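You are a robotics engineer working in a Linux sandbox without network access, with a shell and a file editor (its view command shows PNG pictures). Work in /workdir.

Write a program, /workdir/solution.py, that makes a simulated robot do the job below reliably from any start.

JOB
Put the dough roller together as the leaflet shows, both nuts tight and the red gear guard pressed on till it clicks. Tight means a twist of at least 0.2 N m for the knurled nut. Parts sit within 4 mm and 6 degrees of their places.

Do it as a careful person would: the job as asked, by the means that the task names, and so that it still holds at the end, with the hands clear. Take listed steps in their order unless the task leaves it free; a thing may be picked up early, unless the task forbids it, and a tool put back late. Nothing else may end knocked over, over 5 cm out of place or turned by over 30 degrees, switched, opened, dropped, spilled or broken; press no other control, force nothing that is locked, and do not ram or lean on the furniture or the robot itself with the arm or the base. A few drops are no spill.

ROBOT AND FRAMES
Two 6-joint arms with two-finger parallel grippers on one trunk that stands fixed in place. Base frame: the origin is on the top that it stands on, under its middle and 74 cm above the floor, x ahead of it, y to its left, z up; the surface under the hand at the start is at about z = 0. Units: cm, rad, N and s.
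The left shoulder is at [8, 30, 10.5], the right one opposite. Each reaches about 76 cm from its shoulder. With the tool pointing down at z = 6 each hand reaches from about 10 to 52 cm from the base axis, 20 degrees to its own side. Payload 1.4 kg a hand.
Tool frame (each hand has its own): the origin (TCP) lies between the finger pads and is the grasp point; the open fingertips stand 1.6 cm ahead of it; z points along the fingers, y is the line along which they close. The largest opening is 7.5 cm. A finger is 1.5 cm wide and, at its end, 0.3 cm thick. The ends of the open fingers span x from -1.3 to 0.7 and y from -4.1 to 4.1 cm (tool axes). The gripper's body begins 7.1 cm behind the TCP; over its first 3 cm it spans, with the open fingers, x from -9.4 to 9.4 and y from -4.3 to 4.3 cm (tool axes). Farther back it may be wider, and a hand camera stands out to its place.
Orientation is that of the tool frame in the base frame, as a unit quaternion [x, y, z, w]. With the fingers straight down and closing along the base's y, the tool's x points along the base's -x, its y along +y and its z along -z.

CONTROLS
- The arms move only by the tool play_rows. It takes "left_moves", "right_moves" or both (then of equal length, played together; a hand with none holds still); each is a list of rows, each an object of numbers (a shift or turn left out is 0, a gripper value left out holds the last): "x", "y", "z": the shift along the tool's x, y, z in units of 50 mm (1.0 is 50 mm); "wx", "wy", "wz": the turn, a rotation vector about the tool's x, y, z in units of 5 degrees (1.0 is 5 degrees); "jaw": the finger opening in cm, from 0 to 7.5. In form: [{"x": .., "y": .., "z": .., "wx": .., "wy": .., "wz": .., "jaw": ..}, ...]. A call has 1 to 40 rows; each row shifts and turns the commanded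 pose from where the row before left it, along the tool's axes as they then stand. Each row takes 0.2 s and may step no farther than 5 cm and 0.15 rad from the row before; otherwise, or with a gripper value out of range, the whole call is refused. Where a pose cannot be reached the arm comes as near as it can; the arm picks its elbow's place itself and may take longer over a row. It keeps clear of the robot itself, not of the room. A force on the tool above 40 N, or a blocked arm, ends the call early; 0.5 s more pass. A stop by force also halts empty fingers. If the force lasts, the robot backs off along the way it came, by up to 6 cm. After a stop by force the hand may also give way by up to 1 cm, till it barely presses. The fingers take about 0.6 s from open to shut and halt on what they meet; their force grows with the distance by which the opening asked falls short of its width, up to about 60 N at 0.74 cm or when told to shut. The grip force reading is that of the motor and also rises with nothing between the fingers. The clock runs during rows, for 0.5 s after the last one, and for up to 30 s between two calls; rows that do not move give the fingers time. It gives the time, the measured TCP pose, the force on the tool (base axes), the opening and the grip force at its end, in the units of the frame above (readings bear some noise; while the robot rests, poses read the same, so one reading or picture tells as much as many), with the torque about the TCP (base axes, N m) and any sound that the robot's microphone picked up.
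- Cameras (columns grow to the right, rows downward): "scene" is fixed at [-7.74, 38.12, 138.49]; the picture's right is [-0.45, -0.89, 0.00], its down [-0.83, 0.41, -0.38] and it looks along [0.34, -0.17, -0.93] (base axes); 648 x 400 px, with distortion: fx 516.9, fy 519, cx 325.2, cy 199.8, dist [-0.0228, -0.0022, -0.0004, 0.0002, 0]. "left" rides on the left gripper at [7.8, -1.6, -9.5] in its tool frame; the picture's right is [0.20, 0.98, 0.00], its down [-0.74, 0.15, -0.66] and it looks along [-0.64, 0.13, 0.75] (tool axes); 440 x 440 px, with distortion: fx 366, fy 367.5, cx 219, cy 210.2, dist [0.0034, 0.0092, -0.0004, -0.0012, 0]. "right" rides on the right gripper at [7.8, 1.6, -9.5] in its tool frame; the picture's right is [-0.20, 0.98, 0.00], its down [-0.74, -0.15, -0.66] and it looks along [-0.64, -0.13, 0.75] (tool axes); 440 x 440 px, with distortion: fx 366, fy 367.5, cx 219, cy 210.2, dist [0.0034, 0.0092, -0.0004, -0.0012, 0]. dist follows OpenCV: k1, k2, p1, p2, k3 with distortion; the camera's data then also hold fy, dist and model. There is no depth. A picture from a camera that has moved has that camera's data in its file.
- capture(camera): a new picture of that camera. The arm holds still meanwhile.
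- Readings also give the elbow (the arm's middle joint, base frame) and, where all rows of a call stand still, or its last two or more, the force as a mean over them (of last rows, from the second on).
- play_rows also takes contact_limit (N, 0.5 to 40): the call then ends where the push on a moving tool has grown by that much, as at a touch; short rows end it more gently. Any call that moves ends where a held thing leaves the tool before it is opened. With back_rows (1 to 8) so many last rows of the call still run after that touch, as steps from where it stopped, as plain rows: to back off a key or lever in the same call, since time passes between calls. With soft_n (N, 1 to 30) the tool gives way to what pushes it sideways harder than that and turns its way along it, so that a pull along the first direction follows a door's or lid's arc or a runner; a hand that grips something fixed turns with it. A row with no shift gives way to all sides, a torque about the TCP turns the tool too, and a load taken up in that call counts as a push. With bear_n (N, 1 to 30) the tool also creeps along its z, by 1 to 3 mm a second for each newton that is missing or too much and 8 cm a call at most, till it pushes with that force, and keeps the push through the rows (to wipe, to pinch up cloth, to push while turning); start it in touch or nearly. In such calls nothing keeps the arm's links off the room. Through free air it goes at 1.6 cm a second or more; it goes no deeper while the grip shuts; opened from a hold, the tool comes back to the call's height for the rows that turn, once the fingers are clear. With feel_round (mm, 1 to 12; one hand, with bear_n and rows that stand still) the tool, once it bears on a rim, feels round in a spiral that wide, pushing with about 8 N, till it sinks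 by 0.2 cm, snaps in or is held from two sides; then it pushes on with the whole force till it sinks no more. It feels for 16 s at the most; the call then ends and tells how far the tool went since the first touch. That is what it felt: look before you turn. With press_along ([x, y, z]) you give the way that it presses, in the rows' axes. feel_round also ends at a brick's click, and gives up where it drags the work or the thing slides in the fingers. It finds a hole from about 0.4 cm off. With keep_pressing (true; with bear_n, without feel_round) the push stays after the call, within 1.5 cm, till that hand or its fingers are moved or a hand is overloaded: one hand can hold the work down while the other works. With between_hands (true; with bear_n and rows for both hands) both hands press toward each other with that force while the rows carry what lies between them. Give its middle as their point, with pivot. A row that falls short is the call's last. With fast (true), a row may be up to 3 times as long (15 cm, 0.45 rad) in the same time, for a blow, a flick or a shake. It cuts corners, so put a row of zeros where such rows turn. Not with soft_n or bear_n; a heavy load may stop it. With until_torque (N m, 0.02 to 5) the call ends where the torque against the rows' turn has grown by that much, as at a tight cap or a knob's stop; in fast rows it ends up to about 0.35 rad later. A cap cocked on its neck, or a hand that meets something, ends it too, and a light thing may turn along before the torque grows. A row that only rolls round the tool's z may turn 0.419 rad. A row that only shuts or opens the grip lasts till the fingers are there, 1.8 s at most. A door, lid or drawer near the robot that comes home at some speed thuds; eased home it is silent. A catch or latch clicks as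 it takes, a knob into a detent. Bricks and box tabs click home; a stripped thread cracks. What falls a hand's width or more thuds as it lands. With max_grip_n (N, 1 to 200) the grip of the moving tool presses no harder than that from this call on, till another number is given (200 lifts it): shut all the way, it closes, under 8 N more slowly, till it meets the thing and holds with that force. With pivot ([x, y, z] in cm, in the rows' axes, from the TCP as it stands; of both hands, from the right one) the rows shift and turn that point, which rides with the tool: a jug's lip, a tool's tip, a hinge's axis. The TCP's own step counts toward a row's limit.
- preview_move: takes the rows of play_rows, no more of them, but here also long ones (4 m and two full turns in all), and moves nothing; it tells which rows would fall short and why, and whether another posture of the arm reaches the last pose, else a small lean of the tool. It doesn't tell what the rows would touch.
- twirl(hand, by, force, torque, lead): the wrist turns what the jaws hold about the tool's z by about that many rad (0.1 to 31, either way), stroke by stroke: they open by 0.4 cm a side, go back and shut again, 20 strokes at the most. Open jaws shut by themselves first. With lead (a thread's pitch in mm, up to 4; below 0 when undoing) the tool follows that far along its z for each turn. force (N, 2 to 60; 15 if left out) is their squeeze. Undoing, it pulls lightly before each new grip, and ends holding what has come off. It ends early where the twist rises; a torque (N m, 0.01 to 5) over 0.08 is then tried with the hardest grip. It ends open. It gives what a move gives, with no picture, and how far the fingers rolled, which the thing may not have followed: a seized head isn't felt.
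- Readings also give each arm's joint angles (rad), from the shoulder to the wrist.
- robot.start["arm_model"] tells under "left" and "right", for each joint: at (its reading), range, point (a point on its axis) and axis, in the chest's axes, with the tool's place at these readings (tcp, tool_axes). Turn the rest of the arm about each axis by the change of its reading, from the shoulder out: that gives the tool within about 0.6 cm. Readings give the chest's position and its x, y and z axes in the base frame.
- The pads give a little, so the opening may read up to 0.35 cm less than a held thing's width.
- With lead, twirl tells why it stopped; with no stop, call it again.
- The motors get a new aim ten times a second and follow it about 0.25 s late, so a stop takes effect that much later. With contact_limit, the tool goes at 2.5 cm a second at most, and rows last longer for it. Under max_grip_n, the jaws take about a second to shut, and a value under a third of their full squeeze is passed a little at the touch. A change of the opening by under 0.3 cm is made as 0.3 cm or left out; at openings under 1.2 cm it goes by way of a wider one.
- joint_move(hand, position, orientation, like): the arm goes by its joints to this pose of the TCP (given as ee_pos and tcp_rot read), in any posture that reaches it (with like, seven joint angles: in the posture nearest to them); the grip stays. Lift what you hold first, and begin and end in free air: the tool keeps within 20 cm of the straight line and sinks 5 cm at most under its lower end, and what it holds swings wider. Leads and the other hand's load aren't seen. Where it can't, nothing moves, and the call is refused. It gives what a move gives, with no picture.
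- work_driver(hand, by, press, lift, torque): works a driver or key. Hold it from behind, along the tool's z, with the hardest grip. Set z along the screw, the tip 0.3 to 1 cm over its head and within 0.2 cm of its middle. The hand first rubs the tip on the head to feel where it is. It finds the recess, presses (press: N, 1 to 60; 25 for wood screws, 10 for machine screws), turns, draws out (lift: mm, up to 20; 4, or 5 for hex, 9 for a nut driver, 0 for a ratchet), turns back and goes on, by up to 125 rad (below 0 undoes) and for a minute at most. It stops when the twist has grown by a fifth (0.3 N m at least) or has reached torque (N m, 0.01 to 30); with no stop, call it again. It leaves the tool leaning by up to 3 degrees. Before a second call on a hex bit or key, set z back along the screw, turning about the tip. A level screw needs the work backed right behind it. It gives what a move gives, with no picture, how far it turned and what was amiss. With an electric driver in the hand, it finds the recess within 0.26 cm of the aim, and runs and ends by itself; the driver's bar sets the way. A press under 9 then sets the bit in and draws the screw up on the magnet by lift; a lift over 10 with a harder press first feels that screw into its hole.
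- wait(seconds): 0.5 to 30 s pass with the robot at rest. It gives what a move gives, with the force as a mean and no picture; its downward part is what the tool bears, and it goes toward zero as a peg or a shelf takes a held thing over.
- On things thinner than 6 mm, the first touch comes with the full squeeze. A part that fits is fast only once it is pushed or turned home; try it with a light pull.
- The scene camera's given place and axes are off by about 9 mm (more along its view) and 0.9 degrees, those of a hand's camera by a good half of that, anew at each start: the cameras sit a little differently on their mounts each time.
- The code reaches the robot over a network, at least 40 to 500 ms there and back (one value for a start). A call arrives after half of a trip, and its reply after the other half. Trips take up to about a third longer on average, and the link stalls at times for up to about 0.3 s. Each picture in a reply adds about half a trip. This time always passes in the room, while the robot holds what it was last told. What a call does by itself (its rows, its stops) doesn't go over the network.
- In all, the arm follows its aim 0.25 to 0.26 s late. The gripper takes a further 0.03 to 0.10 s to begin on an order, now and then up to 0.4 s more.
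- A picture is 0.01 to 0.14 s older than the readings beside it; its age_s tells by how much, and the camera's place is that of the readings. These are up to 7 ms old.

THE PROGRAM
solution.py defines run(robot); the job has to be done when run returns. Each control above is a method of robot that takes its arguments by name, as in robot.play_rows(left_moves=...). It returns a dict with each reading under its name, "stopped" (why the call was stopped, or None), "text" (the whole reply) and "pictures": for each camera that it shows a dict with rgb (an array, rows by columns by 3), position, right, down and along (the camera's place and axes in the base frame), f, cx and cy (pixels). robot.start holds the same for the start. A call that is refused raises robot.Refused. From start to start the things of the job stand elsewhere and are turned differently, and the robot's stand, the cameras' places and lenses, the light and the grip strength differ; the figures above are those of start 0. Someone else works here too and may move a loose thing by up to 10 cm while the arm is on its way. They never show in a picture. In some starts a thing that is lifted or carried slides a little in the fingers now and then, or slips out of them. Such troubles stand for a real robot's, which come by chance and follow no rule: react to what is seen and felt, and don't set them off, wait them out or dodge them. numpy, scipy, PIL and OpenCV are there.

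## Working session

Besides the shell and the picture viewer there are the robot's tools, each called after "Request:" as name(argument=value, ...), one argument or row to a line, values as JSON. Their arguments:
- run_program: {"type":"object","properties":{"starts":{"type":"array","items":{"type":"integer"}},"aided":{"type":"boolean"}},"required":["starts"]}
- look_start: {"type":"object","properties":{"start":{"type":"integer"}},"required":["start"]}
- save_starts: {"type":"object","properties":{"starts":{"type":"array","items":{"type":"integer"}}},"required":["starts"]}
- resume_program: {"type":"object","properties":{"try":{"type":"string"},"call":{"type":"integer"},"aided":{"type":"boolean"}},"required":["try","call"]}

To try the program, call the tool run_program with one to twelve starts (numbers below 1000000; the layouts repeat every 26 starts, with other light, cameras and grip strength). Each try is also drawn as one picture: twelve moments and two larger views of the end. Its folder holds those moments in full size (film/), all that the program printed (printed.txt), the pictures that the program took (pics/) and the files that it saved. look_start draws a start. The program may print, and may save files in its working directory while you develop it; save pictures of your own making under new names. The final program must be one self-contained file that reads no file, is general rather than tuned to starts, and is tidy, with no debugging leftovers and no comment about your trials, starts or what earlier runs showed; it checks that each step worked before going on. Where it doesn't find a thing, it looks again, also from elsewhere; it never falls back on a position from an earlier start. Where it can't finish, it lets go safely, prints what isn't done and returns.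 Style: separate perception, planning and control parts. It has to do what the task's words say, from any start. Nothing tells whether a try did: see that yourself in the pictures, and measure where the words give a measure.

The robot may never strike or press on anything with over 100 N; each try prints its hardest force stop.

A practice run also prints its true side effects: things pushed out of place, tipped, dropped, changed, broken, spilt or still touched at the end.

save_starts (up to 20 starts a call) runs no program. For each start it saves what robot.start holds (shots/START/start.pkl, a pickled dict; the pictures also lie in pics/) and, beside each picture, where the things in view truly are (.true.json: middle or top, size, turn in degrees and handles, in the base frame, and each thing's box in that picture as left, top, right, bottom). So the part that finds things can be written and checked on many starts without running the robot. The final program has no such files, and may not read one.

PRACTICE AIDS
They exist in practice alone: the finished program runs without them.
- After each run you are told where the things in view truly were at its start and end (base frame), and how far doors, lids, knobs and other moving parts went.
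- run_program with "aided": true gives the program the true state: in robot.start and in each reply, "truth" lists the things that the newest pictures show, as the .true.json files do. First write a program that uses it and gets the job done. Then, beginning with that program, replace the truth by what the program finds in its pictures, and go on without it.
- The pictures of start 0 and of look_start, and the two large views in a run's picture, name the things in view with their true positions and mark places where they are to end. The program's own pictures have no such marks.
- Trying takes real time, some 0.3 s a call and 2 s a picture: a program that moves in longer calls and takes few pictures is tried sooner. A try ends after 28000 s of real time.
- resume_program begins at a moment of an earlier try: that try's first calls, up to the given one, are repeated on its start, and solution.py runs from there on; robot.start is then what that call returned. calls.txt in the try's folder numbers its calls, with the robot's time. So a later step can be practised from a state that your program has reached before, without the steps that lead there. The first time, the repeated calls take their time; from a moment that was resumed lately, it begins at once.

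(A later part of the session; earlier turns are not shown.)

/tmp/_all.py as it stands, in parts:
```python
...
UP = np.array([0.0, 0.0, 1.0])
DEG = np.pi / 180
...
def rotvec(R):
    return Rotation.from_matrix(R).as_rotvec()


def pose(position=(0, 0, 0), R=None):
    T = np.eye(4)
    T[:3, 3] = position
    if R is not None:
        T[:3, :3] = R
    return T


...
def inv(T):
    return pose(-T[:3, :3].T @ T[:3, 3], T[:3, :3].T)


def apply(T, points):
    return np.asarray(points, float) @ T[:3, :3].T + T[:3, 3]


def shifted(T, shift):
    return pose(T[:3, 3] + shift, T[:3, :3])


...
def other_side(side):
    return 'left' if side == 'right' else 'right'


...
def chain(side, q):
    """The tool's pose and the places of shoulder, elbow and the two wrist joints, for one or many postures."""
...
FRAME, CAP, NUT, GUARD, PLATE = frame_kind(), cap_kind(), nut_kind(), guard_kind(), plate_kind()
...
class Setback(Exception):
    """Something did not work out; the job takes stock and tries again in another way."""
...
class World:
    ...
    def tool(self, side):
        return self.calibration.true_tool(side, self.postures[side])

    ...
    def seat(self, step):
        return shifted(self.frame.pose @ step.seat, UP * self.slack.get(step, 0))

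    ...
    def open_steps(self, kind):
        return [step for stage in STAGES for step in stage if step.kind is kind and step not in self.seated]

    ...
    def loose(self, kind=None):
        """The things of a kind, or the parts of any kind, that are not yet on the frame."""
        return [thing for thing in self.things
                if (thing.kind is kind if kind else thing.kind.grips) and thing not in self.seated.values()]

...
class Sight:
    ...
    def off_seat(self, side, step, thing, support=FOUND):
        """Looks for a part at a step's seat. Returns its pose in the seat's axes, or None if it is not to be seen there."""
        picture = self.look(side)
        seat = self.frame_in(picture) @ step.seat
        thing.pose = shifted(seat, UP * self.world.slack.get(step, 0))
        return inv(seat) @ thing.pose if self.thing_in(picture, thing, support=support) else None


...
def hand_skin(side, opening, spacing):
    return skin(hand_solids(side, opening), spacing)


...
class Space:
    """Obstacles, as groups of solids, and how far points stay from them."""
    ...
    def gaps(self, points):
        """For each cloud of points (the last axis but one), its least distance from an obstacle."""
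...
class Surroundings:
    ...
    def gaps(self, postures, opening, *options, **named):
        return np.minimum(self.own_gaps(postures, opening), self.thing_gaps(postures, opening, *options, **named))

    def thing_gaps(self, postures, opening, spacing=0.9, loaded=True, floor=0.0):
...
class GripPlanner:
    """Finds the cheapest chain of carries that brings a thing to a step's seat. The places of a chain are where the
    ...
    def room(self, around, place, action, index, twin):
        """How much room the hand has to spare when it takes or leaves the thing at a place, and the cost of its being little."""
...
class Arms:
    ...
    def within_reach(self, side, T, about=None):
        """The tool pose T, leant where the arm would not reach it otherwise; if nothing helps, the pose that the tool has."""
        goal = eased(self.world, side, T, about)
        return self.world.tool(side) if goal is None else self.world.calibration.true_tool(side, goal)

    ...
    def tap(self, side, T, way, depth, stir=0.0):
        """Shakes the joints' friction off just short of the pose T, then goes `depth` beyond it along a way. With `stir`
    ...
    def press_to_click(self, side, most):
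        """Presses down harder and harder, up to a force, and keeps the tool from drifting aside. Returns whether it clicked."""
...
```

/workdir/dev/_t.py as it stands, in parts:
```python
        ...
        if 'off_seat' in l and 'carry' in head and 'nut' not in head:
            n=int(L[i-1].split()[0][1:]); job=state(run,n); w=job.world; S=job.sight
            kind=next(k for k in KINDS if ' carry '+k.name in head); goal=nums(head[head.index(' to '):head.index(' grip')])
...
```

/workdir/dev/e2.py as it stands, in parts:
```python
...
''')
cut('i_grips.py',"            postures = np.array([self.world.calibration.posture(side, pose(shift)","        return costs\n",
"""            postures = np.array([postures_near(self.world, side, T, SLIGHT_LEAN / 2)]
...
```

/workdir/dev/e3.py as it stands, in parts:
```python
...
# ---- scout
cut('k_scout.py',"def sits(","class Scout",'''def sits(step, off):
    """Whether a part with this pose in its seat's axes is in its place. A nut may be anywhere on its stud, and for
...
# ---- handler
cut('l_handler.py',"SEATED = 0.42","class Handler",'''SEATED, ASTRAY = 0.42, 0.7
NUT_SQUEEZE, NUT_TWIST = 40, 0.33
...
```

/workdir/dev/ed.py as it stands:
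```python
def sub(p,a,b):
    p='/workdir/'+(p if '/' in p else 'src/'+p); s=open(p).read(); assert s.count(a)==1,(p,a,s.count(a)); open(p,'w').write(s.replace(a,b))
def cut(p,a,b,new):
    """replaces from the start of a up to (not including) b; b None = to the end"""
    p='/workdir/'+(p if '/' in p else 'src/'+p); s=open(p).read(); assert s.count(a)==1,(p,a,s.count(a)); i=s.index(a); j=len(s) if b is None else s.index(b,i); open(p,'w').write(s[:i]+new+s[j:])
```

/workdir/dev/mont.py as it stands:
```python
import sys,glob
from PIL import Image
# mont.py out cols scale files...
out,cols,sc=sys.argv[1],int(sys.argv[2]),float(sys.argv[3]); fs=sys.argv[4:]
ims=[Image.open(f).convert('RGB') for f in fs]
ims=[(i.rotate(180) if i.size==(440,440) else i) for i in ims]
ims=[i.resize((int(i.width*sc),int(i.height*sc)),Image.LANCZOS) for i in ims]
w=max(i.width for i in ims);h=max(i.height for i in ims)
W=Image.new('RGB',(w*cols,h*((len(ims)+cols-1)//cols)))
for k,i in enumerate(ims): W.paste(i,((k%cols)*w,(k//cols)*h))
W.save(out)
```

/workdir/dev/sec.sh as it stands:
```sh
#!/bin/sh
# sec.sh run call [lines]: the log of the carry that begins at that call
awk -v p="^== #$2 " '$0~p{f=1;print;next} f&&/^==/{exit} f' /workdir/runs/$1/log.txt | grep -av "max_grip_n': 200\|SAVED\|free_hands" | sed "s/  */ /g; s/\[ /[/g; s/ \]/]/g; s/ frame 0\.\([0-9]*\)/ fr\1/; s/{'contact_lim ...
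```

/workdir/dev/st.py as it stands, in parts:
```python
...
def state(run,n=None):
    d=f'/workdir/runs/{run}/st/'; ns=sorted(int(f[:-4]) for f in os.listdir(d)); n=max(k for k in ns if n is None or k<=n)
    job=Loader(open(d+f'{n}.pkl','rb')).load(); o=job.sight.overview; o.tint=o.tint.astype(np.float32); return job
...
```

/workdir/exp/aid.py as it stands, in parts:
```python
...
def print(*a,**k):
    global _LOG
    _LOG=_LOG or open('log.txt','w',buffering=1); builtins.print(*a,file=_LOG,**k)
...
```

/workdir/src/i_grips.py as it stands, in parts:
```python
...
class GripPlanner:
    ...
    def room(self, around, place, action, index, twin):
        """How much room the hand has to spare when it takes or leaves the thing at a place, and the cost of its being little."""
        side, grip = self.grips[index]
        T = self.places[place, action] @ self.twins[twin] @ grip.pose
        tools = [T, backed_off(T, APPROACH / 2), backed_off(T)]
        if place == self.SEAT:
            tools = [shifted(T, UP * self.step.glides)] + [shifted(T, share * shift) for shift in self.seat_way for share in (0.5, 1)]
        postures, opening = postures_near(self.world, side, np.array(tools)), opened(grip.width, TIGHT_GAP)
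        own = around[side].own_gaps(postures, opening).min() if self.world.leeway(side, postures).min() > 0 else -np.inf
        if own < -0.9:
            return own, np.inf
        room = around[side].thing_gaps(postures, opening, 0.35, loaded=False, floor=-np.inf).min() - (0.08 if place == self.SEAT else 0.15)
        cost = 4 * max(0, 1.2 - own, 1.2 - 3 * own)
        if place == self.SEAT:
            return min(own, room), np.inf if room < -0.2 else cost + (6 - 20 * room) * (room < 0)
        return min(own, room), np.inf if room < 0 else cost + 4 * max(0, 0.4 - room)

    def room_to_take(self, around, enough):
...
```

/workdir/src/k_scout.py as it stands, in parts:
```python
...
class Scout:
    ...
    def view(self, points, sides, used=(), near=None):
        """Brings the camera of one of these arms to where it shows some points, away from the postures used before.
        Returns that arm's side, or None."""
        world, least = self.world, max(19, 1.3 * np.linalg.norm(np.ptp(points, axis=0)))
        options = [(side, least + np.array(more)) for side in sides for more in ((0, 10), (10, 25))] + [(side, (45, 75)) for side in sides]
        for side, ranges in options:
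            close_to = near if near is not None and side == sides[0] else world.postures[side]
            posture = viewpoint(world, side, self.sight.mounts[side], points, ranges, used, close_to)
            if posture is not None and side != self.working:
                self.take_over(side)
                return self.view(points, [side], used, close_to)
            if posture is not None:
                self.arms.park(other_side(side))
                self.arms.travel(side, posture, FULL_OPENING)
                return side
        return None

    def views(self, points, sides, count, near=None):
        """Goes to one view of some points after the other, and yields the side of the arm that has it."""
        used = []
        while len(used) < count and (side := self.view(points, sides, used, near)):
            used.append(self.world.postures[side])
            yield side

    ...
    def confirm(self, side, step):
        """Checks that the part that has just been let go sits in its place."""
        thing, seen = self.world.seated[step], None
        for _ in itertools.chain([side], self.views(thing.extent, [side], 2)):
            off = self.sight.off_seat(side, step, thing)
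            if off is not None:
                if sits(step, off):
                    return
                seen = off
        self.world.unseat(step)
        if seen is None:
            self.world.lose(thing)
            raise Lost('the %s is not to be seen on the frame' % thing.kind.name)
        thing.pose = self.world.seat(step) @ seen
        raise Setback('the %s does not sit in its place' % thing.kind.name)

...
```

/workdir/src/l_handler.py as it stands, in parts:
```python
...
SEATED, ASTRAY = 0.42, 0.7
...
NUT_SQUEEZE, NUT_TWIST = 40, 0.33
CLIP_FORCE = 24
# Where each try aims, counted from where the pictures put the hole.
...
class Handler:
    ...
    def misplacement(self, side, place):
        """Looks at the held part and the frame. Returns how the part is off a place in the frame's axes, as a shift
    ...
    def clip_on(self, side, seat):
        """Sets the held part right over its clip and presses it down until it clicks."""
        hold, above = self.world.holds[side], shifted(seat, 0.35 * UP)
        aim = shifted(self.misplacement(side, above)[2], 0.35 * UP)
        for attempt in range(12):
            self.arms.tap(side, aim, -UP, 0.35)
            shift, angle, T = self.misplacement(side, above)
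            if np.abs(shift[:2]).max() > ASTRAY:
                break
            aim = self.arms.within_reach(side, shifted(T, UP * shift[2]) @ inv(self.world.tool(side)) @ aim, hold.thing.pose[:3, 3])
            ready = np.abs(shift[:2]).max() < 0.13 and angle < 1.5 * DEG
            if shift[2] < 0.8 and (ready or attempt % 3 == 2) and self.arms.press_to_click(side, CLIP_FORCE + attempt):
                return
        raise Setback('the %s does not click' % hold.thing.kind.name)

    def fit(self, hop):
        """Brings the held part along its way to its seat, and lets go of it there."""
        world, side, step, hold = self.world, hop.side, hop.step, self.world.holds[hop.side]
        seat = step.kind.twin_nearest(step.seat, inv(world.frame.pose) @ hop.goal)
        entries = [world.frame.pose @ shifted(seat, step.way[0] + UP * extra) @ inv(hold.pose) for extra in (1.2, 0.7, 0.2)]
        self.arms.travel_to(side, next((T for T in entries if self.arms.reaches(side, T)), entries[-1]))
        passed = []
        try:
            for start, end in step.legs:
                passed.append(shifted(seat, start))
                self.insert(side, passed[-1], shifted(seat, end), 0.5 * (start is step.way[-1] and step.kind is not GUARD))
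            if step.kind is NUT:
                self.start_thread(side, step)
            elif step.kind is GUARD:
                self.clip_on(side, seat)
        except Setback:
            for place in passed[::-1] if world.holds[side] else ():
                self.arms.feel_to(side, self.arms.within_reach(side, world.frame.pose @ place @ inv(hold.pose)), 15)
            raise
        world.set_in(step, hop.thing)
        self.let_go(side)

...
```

```bash
cd /workdir/dev && sed -i 's/job=state(run,n);/job=state(run,int(head.split()[1][1:]));/' _t.py && python _t.py > /tmp/o.txt 2>&1; grep -c . /tmp/o.txt; grep "False\|Error" /tmp/o.txt; grep -v False /tmp/o.txt | awk 'NR%3==0'
```

```text
98
start52 172 handwhee free 0.66 [-0.3   0.01  0.55] False firm [0.57 0.42 0.15]
start68 473 plate free 0.57 [-0.03  0.01  0.52] False firm [0.41 0.57 0.39]
start76 222 handwhee free 0.49 [-1.13  0.31  1.46] False firm [0.57 0.28 0.14]
start83 33 short be free 0.59 [ 0.11 -0.45 -0.15] False firm [0.59 0.45 0.41]
start43 186 plain ro free 0.72 [0.02 0.04 0.22] True firm [0.7  0.31 0.23]
start43 273 handwhee free 0.67 [ 0.11 -0.01  0.21] True firm [0.66 0.36 0.18]
start43 567 guard free 0.76 [-0.03  0.02  0.03] True firm [0.76 0.25 0.23]
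start47 34 short be free 0.59 [-0.03  0.03 -0.09] True firm [0.55 0.38 0.33]
start47 137 tall bea free 0.63 [ 0.07  0.12 -0.01] True firm [0.58 0.39 0.34]
start47 262 cap free 0.79 [ 0.07 -0.05 -0.08] True firm [0.78 0.42 0.26]
start48 99 plain ro free 0.73 [ 0.   -0.07  0.13] True firm [0.72 0.35 0.26]
start48 172 handwhee free 0.68 [0.03 0.03 0.11] True firm [0.69 0.37 0.2 ]
start48 476 guard free 0.70 [-0.68 -0.1   0.01] True firm [0.75 0.19 0.15]
start51 38 short be free 0.62 [-0.11  0.26 -0.12] True firm [0.59 0.52 0.41]
start51 127 tall bea free 0.64 [ 0.02 -0.1   0.03] True firm [0.64 0.41 0.33]
start51 214 cap free 0.75 [-0.    0.11 -0.09] True firm [0.74 0.42 0.29]
start51 526 plate free 0.72 [ 0.18 -0.12  0.16] True firm [0.72 0.28 0.11]
start52 73 short be free 0.56 [ 0.09  0.16 -0.  ] True firm [0.54 0.47 0.47]
start52 148 tall bea free 0.64 [ 0.07  0.3  -0.06] True firm [0.62 0.39 0.27]
start52 257 cap free 0.72 [-0.01  0.05 -0.13] True firm [0.68 0.36 0.31]
start52 532 plate free 0.69 [-0.36  0.06 -0.12] True firm [0.51 0.31 0.19]
start68 32 short be free 0.70 [ 0.01  0.19 -0.12] True firm [0.65 0.52 0.47]
start68 105 tall bea free 0.62 [-0.02  0.09  0.04] True firm [0.61 0.41 0.32]
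start68 178 cap free 0.64 [-0.2  -0.27  0.2 ] True firm [0.62 0.4  0.33]
start68 506 plate free 0.79 [-0.09 -0.01  0.06] True firm [0.79 0.41 0.23]
start75 187 plain ro free 0.69 [-0.01 -0.01  0.11] True firm [0.67 0.3  0.32]
start75 302 handwhee free 0.68 [ 0.25 -0.05  0.17] True firm [0.67 0.38 0.21]
start75 706 guard free 0.74 [-0.16 -0.14  0.17] True firm [0.66 0.47 0.45]
start76 46 short be free 0.66 [ 0.41 -0.05  0.01] True firm [0.67 0.62 0.56]
start76 134 plain ro free 0.73 [0.17 0.1  0.09] True firm [0.71 0.2  0.08]
start76 283 cap free 0.75 [-0.11  0.15  0.05] True firm [0.75 0.55 0.5 ]
start76 731 plate free 0.73 [-0.01 -0.15  0.08] True firm [0.73 0.31 0.17]
start83 92 plain ro free 0.75 [ 0.11 -0.13  0.1 ] True firm [0.75 0.34 0.37]
start83 219 handwhee free 0.64 [-0.02 -0.18 -0.02] True firm [0.63 0.28 0.16]
start83 679 guard free 0.79 [-0.37 -0.4  -0.21] True firm [0.73 0.45 0.38]
```

```bash
cd /workdir/dev && cat > _e.py <<'E'
from ed import *
sub('k_scout.py','''        options = [(side, least + np.array(more)) for side in sides for more in ((0, 10), (10, 25))] + [(side, (45, 75)) for side in sides]
''','''        options = [(side, least + np.array(more)) for side in sides for more in ((0, 10), (10, 25))]
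        options += [(side, ranges) for ranges in ((17, least + 3), (45, 75)) for side in sides]
''')
sub('k_scout.py','''        for _ in itertools.chain([side], self.views(thing.extent, [side], 2)):
            off = self.sight.off_seat(side, step, thing)
''','''        for viewer in itertools.chain([side], self.views(thing.extent, [side, other_side(side)], 2)):
            off = self.sight.off_seat(viewer, step, thing)
''')
E
python _e.py; cd ..; dev/sec.sh 035_start76 521 120
```

```text
== #521 t1286 carry guard left cost 4.7 final from [27.7 44.5 -0.1 -95.8 0.9] to [27.7 13.4 1.4 58.1 0.] grip [0.5 0. 12. 180. 0. 0.] 5.6
 #523 thing guard True 0.83/548 [27.5 44.4 -0.1 -95.6 0.9]
 #528 held True 0.84/420 [-0.26 0.04 12.05 179.76 -0.14 -0.13]
 #530 held True 0.78/419 [-0.21 0.06 11.98 179.56 -0.62 -0.39]
 off z3.7 [-0. -0.09 0.28] 1.0deg fr69/468 F [0.3 0.8 -0.3]
 #531 tap 
 off z3.7 [0.61 0.03 0.16] 0.5deg fr66/512 F [-0.5 1.1 -1.1]
 off z3.7 [0.19 0.15 0.09] 0.6deg fr66/516 F [-0.4 1.8 -1.5]
 off z3.7 [0.19 0.15 0.1] 0.6deg fr66/515 F [-0.4 1.8 -1.5]
 #536 tap 
 off z2.0 [-0.23 -0.01 0.61] 0.3deg fr64/504 F [-1.4 1.9 -2.4]
 off z2.0 [-0.23 -0.04 0.1] 0.3deg fr65/496 F [0.8 0.6 0.]
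 off z1.8 [0.12 -0.05 0.35] 0.2deg fr65/495 F [0.8 0.6 0.]
 #541 tap 
 off z1.8 [0.16 -0.08 0.24] 0.2deg fr63/488 F [1.4 -1.3 2.6]
 #543 tap 
 off z1.8 [0.04 -0.08 0.44] 0.5deg fr65/502 F [0.7 -1.2 2.9]
 #550 press False [-0.2 0.3 -0.45] [0.5 0.6 26.6]
 #551 tap 
 #552 held True 0.80/421 [-0.21 -0.04 11.98 -179.96 0.66 0.36]
 off z1.8 [0.14 -0.06 0.34] 0.6deg fr65/503 F [0.9 0.2 2.9]
 #559 press False [-0.27 0.27 -0.57] [0.3 1.6 26.8]
 #560 tap 
 #561 held True 0.80/421 [-0.32 -0.22 12.03 -179.03 0.43 -0.43]
 off z1.8 [0.07 0.04 0.26] 0.8deg fr64/495 F [0.7 -0.5 1.6]
 #569 press False [-0.21 0.32 -0.78] [1.2 0.2 29.]
 #570 tap 
 #571 held True 0.79/421 [-0.47 -0.33 12.03 -178.46 -0.02 -1.66]
 off z1.8 [0.07 0.05 0.31] 0.5deg fr65/498 F [1.7 0. 0.7]
 #579 press False [-0.21 0.3 -0.85] [0.9 1.3 30.2]
 #580 tap 
 #581 held True 0.79/421 [-0.53 -0.39 12.03 -178.16 -0.22 -2.19]
 off z1.8 [0.06 0.06 0.36] 0.4deg fr67/500 F [1.6 -1.1 0.6]
 #589 press False [-0.22 0.27 -0.92] [1.4 1. 29.1]
 #590 tap 
 #591 held True 0.77/421 [-0.57 -0.45 12.04 -177.88 -0.22 -2.44]
 off z1.8 [0.06 0.05 0.44] 0.3deg fr67/499 F [1.2 -0.8 1.1]
 #600 press False [-0.22 0.33 -1.02] [-0.8 1.8 32.1]
 #601 tap 
 #602 held True 0.78/424 [-0.68 -0.52 12.05 -177.51 -0.37 -3.25]
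 off z1.8 [0.06 0.06 0.34] 0.3deg fr66/498 F [0.5 -0.2 0.7]
 #611 press False [-0.23 0.3 -0.89] [0.2 1.6 32.]
 #612 tap 
 #613 held True 0.79/424 [-0.72 -0.62 12.07 -177.02 -0.52 -3.57]
 off z1.8 [0.05 0.06 0.39] 0.5deg fr67/500 F [1.1 -0.1 1.6]
 #623 l {} r1 the force on the tool passed its limit at 40 N (the readings are from after the stop) [27.92, 14.52, 13.57] F [0.5, -0.3, 1.4] M [0.06, 0.01, -0.04] o 5.59 
 #623 press False [-0.12 0.51 -0.3] [0.5 -0.3 1.4]
 #624 tap 
 #625 held True 0.78/426 [-0.91 -0.63 12.03 -176.95 -0.97 -5.13]
 off z1.8 [0.07 0.04 0.19] 0.9deg fr67/497 F [2.4 -0.3 7.3]
 #633 press False [-0.18 0.3 -0.73] [-0.3 2.7 33.9]
 #634 tap 
 #635 held True 0.79/424 [-0.98 -0.83 12.02 -175.9 -1.15 -5.75]
 off z1.8 [0.08 -0.05 0.17] 0.5deg fr66/477 F [1.7 3.3 3.]
 #644 l {} r1 the force on the tool passed its limit at 40 N (the readings are from after the stop) [27.97, 14.41, 13.62] F [-0.6, 0.7, 0.8] M [0.03, 0.0, -0.01] o 5.6 
 #644 press False [-0.15 0.51 0.05] [-0.6 0.7 0.8]
 #645 tap 
 off z1.8 [0.1 -0.01 0.19] 0.2deg fr67/486 F [2.9 1.5 3.4]
 #655 press False [-0.3 0.3 -0.71] [-3.4 5. 37.]
 #656 felt miss [-0.03 -0.09 -0.92] [-2.3 0.9 -2.9]
Setback: the guard does not click
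 #660 held True 0.81/423 [-1.59 -0.22 12.21 -178.58 -0.5 -9.57]
 #662 l lim6 r6 touch [27.95, 30.54, 12.07] F [-0.2, -0.7, 0.4] M [0.02, 0.03, 0.0] o 5.52 
 #663 l lim6 r4 touch [27.85, 30.55, 12.08] F [0.5, -0.2, 0.0] M [0.03, 0.03, -0.02] o 5.52 
 #669 frame l 0.63/364 [22.3 4.8 -0. 58. 0.2]
 #671 frame l 0.55/357 [22.4 4.7 -0. 57.8 0.2]
 #673 recognise guard True 0.69/647 [28. 30.3 -0.1 97.8 0.6] 
```

```bash
cd /workdir && for r in runs/035_* runs/032_*; do echo $r; awk '/^== .*carry guard.*final/{f=1;print substr($0,index($0,"grip"));next} /^==/{f=0} f' $r/log.txt | grep -a -B1 "press \|^grip" | grep -a "off z\|press\|grip" | sed 's/  */ /g; s/frame.*//' | paste -sd' ' | sed 's/ off z1.8/\n  /g; s/\[ /[/g; s/ \]/]/g' | cut -c1-150 | awk -v r=$r 'r!~/035_start76/ || NR>10'; done
```

```text
runs/035_start43
grip [0. 0. 11.3 0. 170. 0.] 5.6  #563 press True [-0.17 -0.07 -0.4] [1.6 -0.5 17.3]
runs/035_start47

runs/035_start48
grip [0. 0. 11.3 0. 170. 0.] 5.6  #472 press True [-0.1 0.04 -0.21] [4.9 -1.1 16.3]
runs/035_start51
grip [0.3 0. 9.6 0. 180. 0.] 5.6  #495 press True [0.05 -0.08 -0.32] [-1.4 -1.4 17.2]
runs/035_start52
grip [0. 2. 12.5 127.3 -127.3 0.] 2.5  #500 press True [-0.03 -0.03 -0.59] [1.5 1.6 12.3]
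runs/035_start68
grip [0. 0. 9.7 0. 170. 0.] 5.6  #443 press True [-0.12 0.08 -0.5] [1.7 -1.3 13.3]
runs/035_start75
grip [0. 2.6 12.6 110.4 110.4 -29.6] 2.5  #702 press True [0.03 0.05 -0.85] [-4.3 -1.7 12.6]
runs/035_start76
runs/035_start83
grip [0. 2.6 12.6 110.4 110.4 -29.6] 2.5  #675 press True [0.36 -0.04 -0.57] [-1.3 -1.7 12.6]
runs/032_start18
grip [0.3 0. 9.6 0. 180. 0.] 5.6  #502 press True [-0.2 0.06 -0.45] [6.1 -2.3 18.5]
runs/032_start26
grip [0. 2. 12.5 127.3 -127.3 0.] 2.5  #545 press True [-0.17 0.04 -0.6] [0.5 1.9 16.1]
runs/032_start29
grip [1.1 0. 10.6 177.3 0. -31.3] 5.6  #506 press True [-0.1 -0. -0.29] [2.2 -2.9 15.9]
runs/032_start30
grip [0. 0. 9.7 0. 170. 0.] 5.6  #558 press True [-0.11 -0.07 -0.43] [2.4 2.1 14.4]
runs/032_start31

runs/032_start32
grip [0. 0. 9.7 0. 170. 0.] 5.6  #738 press True [-0.15 0.11 -0.76] [4.5 -0.8 13.8]
runs/032_start39
grip [0. 0. 11.3 0. 170. 0.] 5.6  #439 press True [-0.18 -0.02 -0.38] [1.9 0. 16.]
runs/032_start41
grip [0.5 0. 12. 180. 0. 0.] 5.6  #456 press True [-0.25 0.03 -0.25] [-0.3 2. 21.5]
runs/032_start54
grip [0. 2.8 12.5 110.4 -110.4 29.6] 2.5  #536 l {} [54.1, 30.94, 15.39] F [1.6, 1.0, -0.2] M [0.03, 0.02, 0.01] o 4.26 {'hardest press of base, trunk
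   [-0.01 -0.07 0.11] 0.1deg   #561 l {} [23.38, 17.3, 13.78] F [-1.7, -1.3, 3.2] M [0.03, 0.15, 0.0] o 2.44 {'hardest press of base, trunk or arm so 
```

```bash
cd /workdir && python dev/mont.py /tmp/m.png 2 0.8 runs/035_start76/ov/544.jpg runs/035_start76/ov/613.jpg
```

```text
(no output)
```

View /tmp/m.png

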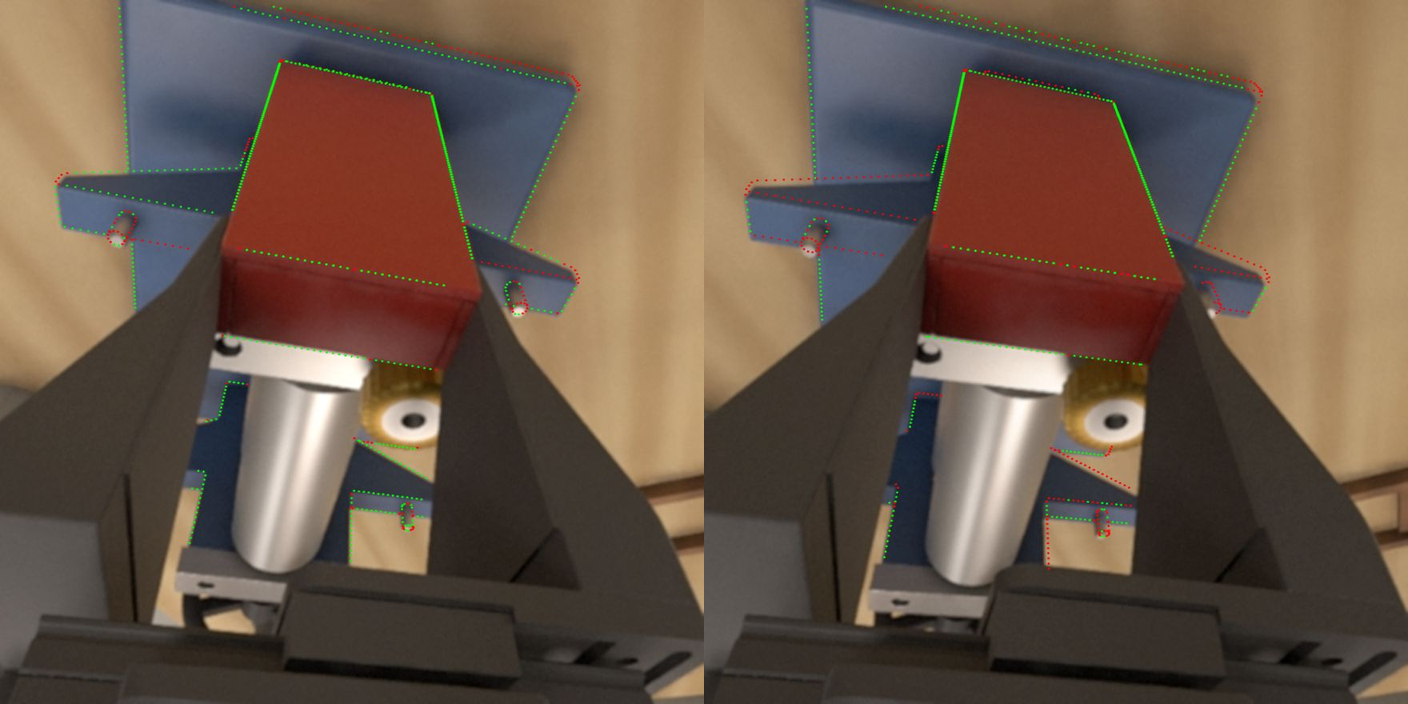

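```bash
cd /workdir/dev && cat > _t.py <<'E'
from st import *
job=state('035_start76',521); w=job.world
g=w.loose(GUARD)[0]; p=GripPlanner(w,g,w.open_steps(GUARD)[0]); seat=w.seat(w.open_steps(GUARD)[0])
nut=Space([t.bulk for t in w.seated.values() if t.kind is NUT]); rest=Space([t.bulk for t in w.things if t.kind not in(NUT,GUARD)])
for i,k in zip(*np.nonzero(np.isfinite(p.costs[1,1]))):
    side,grip=p.grips[i]
    if side!='left' or grip.cost>2.6: continue
    r=p.room(p.now,1,1,i,k); P=apply(seat@grip.pose,hand_skin(side,round(grip.width,1),0.2))
    if r[0]>-0.3: print(grip.pose[:3,3].round(1),np.degrees(rotvec(grip.pose[:3,:3])).round(),'cost %.1f %.1f'%(grip.cost,p.costs[1,1,i,k]),np.round(r,2),'shut: nut %.2f rest %.2f'%(nut.gaps(P),rest.gaps(P)))
E
python _t.py; grep -a "carry guard" ../runs/035_start76/log.txt; sed -n '/== #673/,/== /p' ../runs/035_start76/log.txt | grep -a "press\|off z1.8"
```

```text
[ 0.4  0.  11.3] [179.   0. -16.] cost 0.2 0.6 [-0.07  7.43] shut: nut -0.18 rest 0.63
[ 0.6  0.  11.4] [177.   0. -31.] cost 1.0 1.7 [0.36 0.  ] shut: nut 0.27 rest 0.69
[ 0.9  0.  11.3] [174.   0. -47.] cost 2.2 3.8 [0.75 0.  ] shut: nut 0.78 rest 0.69
[ 1.1  0.  11.2] [  -0. -150.   -0.] cost 2.5 2.7 [1.01 0.  ] shut: nut 1.45 rest 0.69
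[ 0.9  0.  11.3] [  -0. -160.   -0.] cost 1.3 1.2 [1.01 0.  ] shut: nut 1.47 rest 0.69
[ 0.6  0.  11.3] [  -0. -170.   -0.] cost 0.6 0.6 [1.01 0.  ] shut: nut 1.44 rest 0.69
[ 0.3  0.  11.2] [  0. 180.   0.] cost 0.0 0.5 [1.01 0.  ] shut: nut 1.34 rest 0.69
[ 0.   0.  11.3] [  0. 170.   0.] cost 0.2 0.9 [0.75 0.  ] shut: nut 0.72 rest 0.69
[-0.2  0.  11.4] [  0. 160.   0.] cost 1.0 2.7 [0.31 0.  ] shut: nut 0.27 rest 0.69
[ 0.5  0.  12. ] [180.   0.   0.] cost 0.5 1.1 [0.07 0.  ] shut: nut -0.08 rest 0.65
[ 0.8  0.  12.1] [179.   0. -16.] cost 0.8 1.8 [0.39 0.  ] shut: nut 0.34 rest 0.99
[ 1.   0.  12.2] [177.   0. -31.] cost 1.5 3.1 [0.8 0. ] shut: nut 0.76 rest 0.99
[ 1.3  0.  12.1] [  -0. -160.   -0.] cost 1.8 2.6 [1.28 0.  ] shut: nut 1.78 rest 0.99
[ 1.   0.  12.1] [  -0. -170.   -0.] cost 1.1 1.5 [1.28 0.  ] shut: nut 1.75 rest 0.99
[ 0.7  0.  12. ] [  0. 180.   0.] cost 0.5 1.1 [1.28 0.  ] shut: nut 1.74 rest 1.00
[ 0.4  0.  12.1] [  0. 170.   0.] cost 0.8 2.0 [1.19 0.  ] shut: nut 1.19 rest 0.99
[ 0.2  0.  12.2] [  0. 160.   0.] cost 1.5 3.6 [0.75 0.  ] shut: nut 0.73 rest 0.99
[0.6 0.  9.8] [177.   0. -31.] cost 1.5 0.4 [-0.09  7.73] shut: nut -0.16 rest 0.57
[0.9 0.  9.7] [  -0. -160.   -0.] cost 1.8 0.4 [0.92 0.  ] shut: nut 1.90 rest 0.60
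[0.6 0.  9.7] [  -0. -170.   -0.] cost 1.1 0.3 [0.93 0.  ] shut: nut 1.69 rest 0.60
[0.3 0.  9.6] [  0. 180.   0.] cost 0.5 0.2 [0.94 0.  ] shut: nut 1.34 rest 0.60
[0.  0.  9.7] [  0. 170.   0.] cost 0.8 0.3 [0.57 0.  ] shut: nut 0.54 rest 0.60
[-0.2  0.   9.8] [  0. 160.   0.] cost 1.5 0.6 [-0.06  7.1 ] shut: nut -0.09 rest 0.57
[ 0.5  0.  12.5] [179.   0.  16.] cost 1.8 2.4 [0.05 0.  ] shut: nut -0.05 rest 0.59
[ 0.8  0.  12.4] [180.   0.   0.] cost 1.2 1.7 [0.31 0.  ] shut: nut 0.26 rest 0.96
[ 1.1  0.  12.5] [179.   0. -16.] cost 1.4 2.4 [0.72 0.  ] shut: nut 0.71 rest 1.22
[ 1.3  0.  12.6] [177.   0. -31.] cost 2.2 3.8 [1.13 0.  ] shut: nut 1.11 rest 1.21
[ 1.6  0.  12.5] [  -0. -160.   -0.] cost 2.5 3.3 [1.45 0.  ] shut: nut 2.08 rest 1.21
[ 1.3  0.  12.5] [  -0. -170.   -0.] cost 1.8 2.2 [1.45 0.  ] shut: nut 2.05 rest 1.22
[ 1.   0.  12.4] [  0. 180.   0.] cost 1.2 1.7 [1.46 0.  ] shut: nut 2.04 rest 1.22
[ 0.7  0.  12.5] [  0. 170.   0.] cost 1.4 2.5 [1.46 0.  ] shut: nut 1.49 rest 1.22
[ 0.5  0.  12.6] [  0. 160.   0.] cost 2.2 4.0 [1.08 0.  ] shut: nut 1.10 rest 1.21
[ 0.9  0.  10.5] [179.   0. -16.] cost 1.1 0.4 [-0.17  9.36] shut: nut -0.14 rest 0.58
[ 1.1  0.  10.6] [177.   0. -31.] cost 1.8 0.8 [0.4 0. ] shut: nut 0.43 rest 0.61
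[ 1.4  0.  10.5] [  -0. -160.   -0.] cost 2.1 0.6 [0.92 0.  ] shut: nut 2.04 rest 0.60
[ 1.1  0.  10.5] [  -0. -170.   -0.] cost 1.4 0.4 [0.92 0.  ] shut: nut 1.98 rest 0.60
[ 0.8  0.  10.4] [  0. 180.   0.] cost 0.8 0.4 [0.92 0.  ] shut: nut 1.84 rest 0.60
[ 0.5  0.  10.5] [  0. 170.   0.] cost 1.1 0.5 [0.92 0.  ] shut: nut 1.03 rest 0.60
[ 0.3  0.  10.6] [  0. 160.   0.] cost 1.8 1.2 [0.45 0.  ] shut: nut 0.42 rest 0.60
[-0.1  0.  12.1] [179.   0. -16.] cost 1.1 1.5 [-0.08  7.58] shut: nut -0.20 rest 0.58
[ 0.1  0.  12.2] [177.   0. -31.] cost 1.8 2.7 [0.24 0.  ] shut: nut 0.13 rest 0.90
[ 0.4  0.  12.1] [  -0. -160.   -0.] cost 2.1 2.2 [0.89 0.  ] shut: nut 0.88 rest 0.99
[ 0.1  0.  12.1] [  -0. -170.   -0.] cost 1.4 1.3 [0.91 0.  ] shut: nut 0.91 rest 0.99
[-0.2  0.  12. ] [  0. 180.   0.] cost 0.8 1.1 [0.85 0.  ] shut: nut 0.84 rest 1.00
[-0.5  0.  12.1] [  0. 170.   0.] cost 1.1 2.2 [0.47 0.  ] shut: nut 0.43 rest 0.99
[-0.7  0.  12.2] [  0. 160.   0.] cost 1.8 4.0 [0.13 0.  ] shut: nut 0.12 rest 0.84
[ 0.   1.8 12.5] [127. 127.   0.] cost 2.0 2.2 [0.15 0.  ] shut: nut 0.74 rest 0.50
[ 0.   2.1 12.6] [122. 122. -11.] cost 2.2 0.0 [0.14 0.  ] shut: nut 1.12 rest 0.50
== #521 t1286 carry guard left cost 4.7 final from [ 27.7  44.5  -0.1 -95.8   0.9] to [27.7 13.4  1.4 58.1  0. ] grip [  0.5   0.   12.  180.    0.    0. ] 5.6
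== #673 t1503 carry guard left cost 3.4 final from [28.  30.3 -0.1 97.8  0.6] to [27.7 13.4  1.4 57.9  0. ] grip [  0.3   0.    9.6   0.  180.    0. ] 5.6
     off z1.8 [0.24 0.1  0.49] 0.2deg frame 0.64/143 F [ 2.8 -1.5  0.7]
     off z1.8 [ 0.06 -0.02 -0.02] 0.3deg frame 0.61/160 F [ 1.3 -0.5  0. ]
  #700 press True [-0.08  0.11 -0.36] [ 3.2 -1.9 18.2]
```

```bash
cd /workdir/dev && cat > _e.py <<'E'
from ed import *
sub('i_grips.py','''        room = around[side].thing_gaps(postures, opening, 0.35, loaded=False, floor=-np.inf).min() - (0.08 if place == self.SEAT else 0.15)
        cost = 4 * max(0, 1.2 - own, 1.2 - 3 * own)
        if place == self.SEAT:
            return min(own, room), np.inf if room < -0.2 else cost + (6 - 20 * room) * (room < 0)
        return min(own, room), np.inf if room < 0 else cost + 4 * max(0, 0.4 - room)
''','''        gaps = functools.partial(around[side].thing_gaps, spacing=0.35, loaded=False, floor=-np.inf)
        room, cost = gaps(postures, opening).min(), 4 * max(0, 1.2 - own, 1.2 - 3 * own)
        if place == self.SEAT:
            room = min(room, gaps(postures[:1], grip.width)[0]) - (0.3 if self.kind is GUARD else 0.08)
            return min(own, room), np.inf if room < -0.2 else cost + (6 - 20 * room) * (room < 0)
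        return min(own, room - 0.15), np.inf if room < 0.15 else cost + 4 * max(0, 0.55 - room)
''')
cut('l_handler.py','        hold, above = self.world.holds[side], shifted(seat, 0.35 * UP)','    def fit(','''        hold, above, forces = self.world.holds[side], shifted(seat, 0.35 * UP), list(CLIP_FORCES)
        aim = shifted(self.misplacement(side, above)[2], 0.35 * UP)
        for attempt in range(12):
            self.arms.tap(side, aim, -UP, 0.35)
            shift, angle, T = self.misplacement(side, above)
            if np.abs(shift[:2]).max() > ASTRAY or not forces:
                break
            aim = self.arms.within_reach(side, shifted(T, UP * shift[2]) @ inv(self.world.tool(side)) @ aim, hold.thing.pose[:3, 3])
            ready = np.abs(shift[:2]).max() < 0.13 and angle < 1.5 * DEG
            if shift[2] < 0.8 and (ready or attempt % 3 == 2) and self.arms.press_to_click(side, forces.pop(0)):
                return
        raise Setback('the %s does not click' % hold.thing.kind.name)

''')
sub('l_handler.py','CLIP_FORCE = 24','CLIP_FORCES = (24, 26, 28, 30)')
E
python _e.py; cat > _t.py <<'E'
from st import *
job=state('035_start83'); w=job.world
p=GripPlanner(w,w.loose(PLATE)[0],w.open_steps(PLATE)[0])
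for i,k in zip(*np.nonzero(np.isfinite(p.costs[1,1]))):
    r=p.room(p.now,1,1,i,k)
    if r[0]>-0.3: print(p.grips[i][0],p.grips[i][1].pose[:3,3],round(np.degrees(np.arccos(-p.grips[i][1].pose[2,2]))),k,round(p.costs[1,1,i,k],1),np.round(r,2))
E
python _t.py; cd ..; dev/sec.sh 035_start75 64 70 | cut -c1-120
```

```text
left [-5.6    1.141  2.377] 36 1 5.9 [-0.13  8.64]
left [-5.6    1.045  2.341] 40 1 2.0 [-0.21   inf]
left [ 5.6   -1.141  2.377] 36 0 5.9 [-0.13  8.64]
left [ 5.6   -1.045  2.341] 40 0 2.0 [-0.21   inf]
left [-5.6    1.417  2.369] 37 1 5.9 [-0.04  6.83]
left [-5.6    1.345  2.341] 40 1 2.7 [-0.08  7.6 ]
left [ 5.6   -1.417  2.369] 37 0 5.9 [-0.04  6.83]
left [ 5.6   -1.345  2.341] 40 0 2.7 [-0.08  7.6 ]
== #64 t133 carry plain roll right cost 4.2 final from [41.2 11.4 4.9 -59.6 30.] to [53.2 -20.3 6.1 101.2 15.] grip [0.2
 #66 thing plain roll True 0.73/236 [41.2 11.4 5.1 -59.2 30.]
 #70 felt miss [-0.68 -0.79 -1.85] [-1.4 -2.2 -3.5]
 #71 held True 0.73/276 [0.28 0.01 0.68 -179.33 -0.76 15.]
 #73 held True 0.54/270 [0.11 -0.01 1.04 -179.86 -0.27 5.93]
 off z12.4 [0.48 0.2 0.47] 4.4deg fr75/285 F [1.2 0.1 -2.2]
 #75 held True 0.75/241 [0.31 -0.01 0.99 -179.91 -0.04 4.49]
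 off z12.4 [-0.17 -0.04 -0.8] 1.9deg fr73/277 F [7.6 1.3 -0.4]
 off z12.4 [0.15 -0.01 -0.31] 0.6deg fr74/281 F [-1.3 0. -5.1]
 #78 tap 
 off z9.1 [-0.29 0.11 2.27] 0.4deg fr73/279 F [3. 0. -2.4]
 off z9.1 [-0.25 0.03 0.25] 0.3deg fr70/295 F [2.6 0.4 -3.2]
 off z9.1 [-0.24 0.03 0.24] 0.3deg fr70/295 F [2.6 0.4 -3.2]
 #83 tap 
 off z6.1 [0.22 -0.06 2.32] 0.5deg fr69/297 F [3.5 0.5 -2.7]
 #85 r lim8 r7 touch [53.38, -20.35, 8.07] F [-1.5, 0.1, -1.6] M [-0.18, -0.18, 0.0] o 3.94 
 #86 r lim8 r3 touch [53.29, -20.59, 8.01] F [1.2, 0.9, -1.1] M [0.02, 0.08, -0.1] o 3.94 
 #87 r lim8 r3 touch [53.3, -20.63, 7.99] F [-1.2, -0.9, -2.6] M [0.02, -0.01, -0.07] o 3.94 
 off z6.1 [-0.01 0.17 1.] 1.5deg fr74/279 F [-1.2 -0.9 -2.6]
 #89 tap 
 off z6.1 [0.16 0.31 1.15] 0.4deg fr75/285 F [-1.9 1.1 4.9]
 #91 tap 0.6
 off z6.1 [0.12 0.23 1.14] 0.3deg fr74/284 F [-0.4 0.7 2.8]
 #93 tap 
 #94 held True 0.75/241 [0.31 -0. 1.01 -179.94 0.19 2.87]
 off z6.1 [-0.2 0.39 1.1] 0.7deg fr73/279 F [-2.7 0.3 4.5]
 #95 tap 
 #96 held True 0.73/235 [0.3 -0.01 1.02 -179.97 0.87 0.84]
 off z6.1 [-0.08 0.46 1.16] 3.0deg fr72/287 F [-1.7 0.6 5.1]
 #97 tap 0.6
 #98 held True 0.76/199 [0.3 -0.01 1.04 -179.97 0.55 -2.51]
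 off z6.1 [-0.04 0.45 0.99] 5.1deg fr72/279 F [-12.3 -0.7 0.5]
 #99 felt miss [0.02 -0.13 -1.68] [0.9 1. -7.9]
 off z9.1 [-0.08 0.47 -2.02] 5.0deg fr72/278 F [0.9 1. -7.9]
 #102 held True 0.77/224 [0.28 -0.01 1.04 -179.97 1.34 -1.04]
 off z9.1 [0.21 0.76 -1.46] 3.5deg fr73/296 F [-7.4 2. -11.8]
 off z9.1 [0.22 0.76 -1.43] 3.5deg fr73/297 F [-3.5 2.2 -12.7]
 off z9.1 [-0.49 -0.27 2.03] 2.0deg fr72/265 F [-1.9 1. -5.5]
 #108 tap 
 off z6.1 [-0.14 -0.14 2.01] 0.4deg fr72/280 F [2.5 0. 1.4]
 #110 r lim8 r3 touch [53.53, -20.64, 8.98] F [-0.3, 0.4, -1.5] M [-0.16, -0.02, 0.02] o 3.94 
 #111 r lim8 r3 touch [53.48, -20.61, 9.0] F [4.7, 1.5, 1.4] M [-0.28, -0.12, 0.01] o 3.94 
 off z6.1 [-0.14 0.02 1.91] 0.9deg fr72/278 F [4.7 1.5 1.4]
 #113 tap 
 off z6.1 [-0.09 -0.05 1.8] 0.8deg fr73/274 F [0.2 0. 4.4]
 #115 tap 0.6
 #116 held True 0.76/218 [0.28 -0.01 1.06 -179.96 1.63 -2.23]
 off z6.1 [0.01 0.29 0.91] 1.7deg fr74/268 F [-6.1 -0.1 -3.8]
 #117 r lim8 r3 touch [53.24, -20.55, 7.92] F [-0.2, -0.2, -3.1] M [-0.14, -0.18, 0.02] o 3.94 
 #118 r lim8 r2 touch [53.25, -20.64, 7.92] F [-0.2, 0.2, -0.1] M [-0.28, -0.37, -0.14] o 3.94 
 off z6.1 [-0.03 0.27 0.86] 2.1deg fr73/268 F [-0.2 0.2 -0.1]
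 #120 tap 
 #121 held True 0.76/218 [0.27 -0.01 1.07 -179.94 1.47 -3.69]
 off z6.1 [0.01 0.34 0.99] 1.4deg fr74/270 F [0. 0.6 4.9]
 #122 tap 
 #123 held True 0.77/217 [0.27 -0.01 1.07 -179.93 1.6 -4.25]
 off z6.1 [0.07 0.4 1.09] 1.4deg fr74/270 F [-0.4 0.6 5.6]
 #124 tap 0.6
 #125 held True 0.72/208 [0.27 -0.01 1.1 179.77 -0.69 8.58]
 off z6.1 [0.07 0.45 1.05] 4.0deg fr74/266 F [-15.8 0.2 -0.7]
 #126 felt miss [0.06 -0.01 -1.59] [-3.4 0.5 -8.4]
 off z9.1 [0.07 0.46 -1.98] 4.0deg fr75/265 F [-3.4 0.5 -8.4]
 #129 held True 0.75/211 [0.26 -0.01 1.09 179.84 -1.24 7.31]
 off z9.1 [0.19 0.76 -1.51] 2.4deg fr74/257 F [-8.6 2.1 -11.5]
 off z9.1 [0.09 0.67 -1.46] 3.0deg fr61/265 F [5.5 2.8 -9.2]
 off z9.1 [0.18 0.76 -1.44] 2.5deg fr75/266 F [5.6 2.9 -11.1]
 #135 tap 
 #136 held True 0.75/210 [0.25 -0.01 1.09 -179.94 1.68 -3.33]
 off z6.1 [0.19 -0.51 2.57] 3.1deg fr70/271 F [8.5 0.6 -1.3]
 #137 tap 
```

```bash
cd /workdir && grep -a "== #64 \|== #1[4-8][0-9] " runs/035_start75/log.txt; dev/sec.sh 035_start75 64 200 | tail -22 | cut -c1-120; python dev/mont.py /tmp/m.png 3 0.55 runs/035_start75/ov/84.jpg runs/035_start75/ov/90.jpg runs/035_start75/ov/96.jpg runs/035_start75/ov/102.jpg runs/035_start75/ov/104.jpg runs/035_start75/ov/114.jpg
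```

```text
== #64 t133 carry plain roll right cost 4.2 final from [ 41.2  11.4   4.9 -59.6  30. ] to [ 53.2 -20.3   6.1 101.2  15. ] grip [  0.2   0.    0.7 179.3   0.  -15.7] 4.0
== #160 t345 carry plain roll right cost 3.7 final from [ 28.3  -1.9   2.5 166.1   0.8] to [ 53.7 -20.5   6.1 103.3  15. ] grip [ -0.2   0.    0.7   0.  170.    0. ] 4.0
 #129 held True 0.75/211 [0.26 -0.01 1.09 179.84 -1.24 7.31]
 off z9.1 [0.19 0.76 -1.51] 2.4deg fr74/257 F [-8.6 2.1 -11.5]
 off z9.1 [0.09 0.67 -1.46] 3.0deg fr61/265 F [5.5 2.8 -9.2]
 off z9.1 [0.18 0.76 -1.44] 2.5deg fr75/266 F [5.6 2.9 -11.1]
 #135 tap 
 #136 held True 0.75/210 [0.25 -0.01 1.09 -179.94 1.68 -3.33]
 off z6.1 [0.19 -0.51 2.57] 3.1deg fr70/271 F [8.5 0.6 -1.3]
 #137 tap 
 off z6.1 [-0.17 0.23 2.49] 2.7deg fr73/288 F [3.1 1.1 -2.4]
 #139 tap 0.6
 off z6.1 [0.04 -0.28 3.] 2.1deg fr72/278 F [3.5 0.3 -3.7]
 #141 tap 
 off z6.1 [0.21 -0.16 2.52] 3.0deg fr71/285 F [2.5 0.5 -2.7]
Setback: the plain roll does not go in
 #145 felt miss [-0.11 0.01 0.62] [-2.2 0. -5.1]
 #147 held True 0.71/212 [0.25 0. 1.16 179.84 -0.86 7.27]
 #149 r lim6 r4 touch [28.75, -1.65, 3.45] F [0.1, 0.0, -1.3] M [0.05, 0.17, 0.01] o 3.94 
 #150 r lim6 r4 touch [28.74, -1.66, 3.27] F [0.1, 0.7, -0.9] M [-0.05, 0.0, -0.02] o 3.94 
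 #156 frame r 0.61/1131 [53.7 -20.5 -0.1 103.4 0.1]
 #158 frame r 0.63/1104 [53.7 -20.5 0. 103.3 0.2]
 #160 recognise guard True 0.75/741 UNFACED [19.5 8.1 0.3 165.2 1.] 
 #160 recognise plain roll True 0.48/658 [28.3 -1.9 2.5 166.1 0.8] 
```

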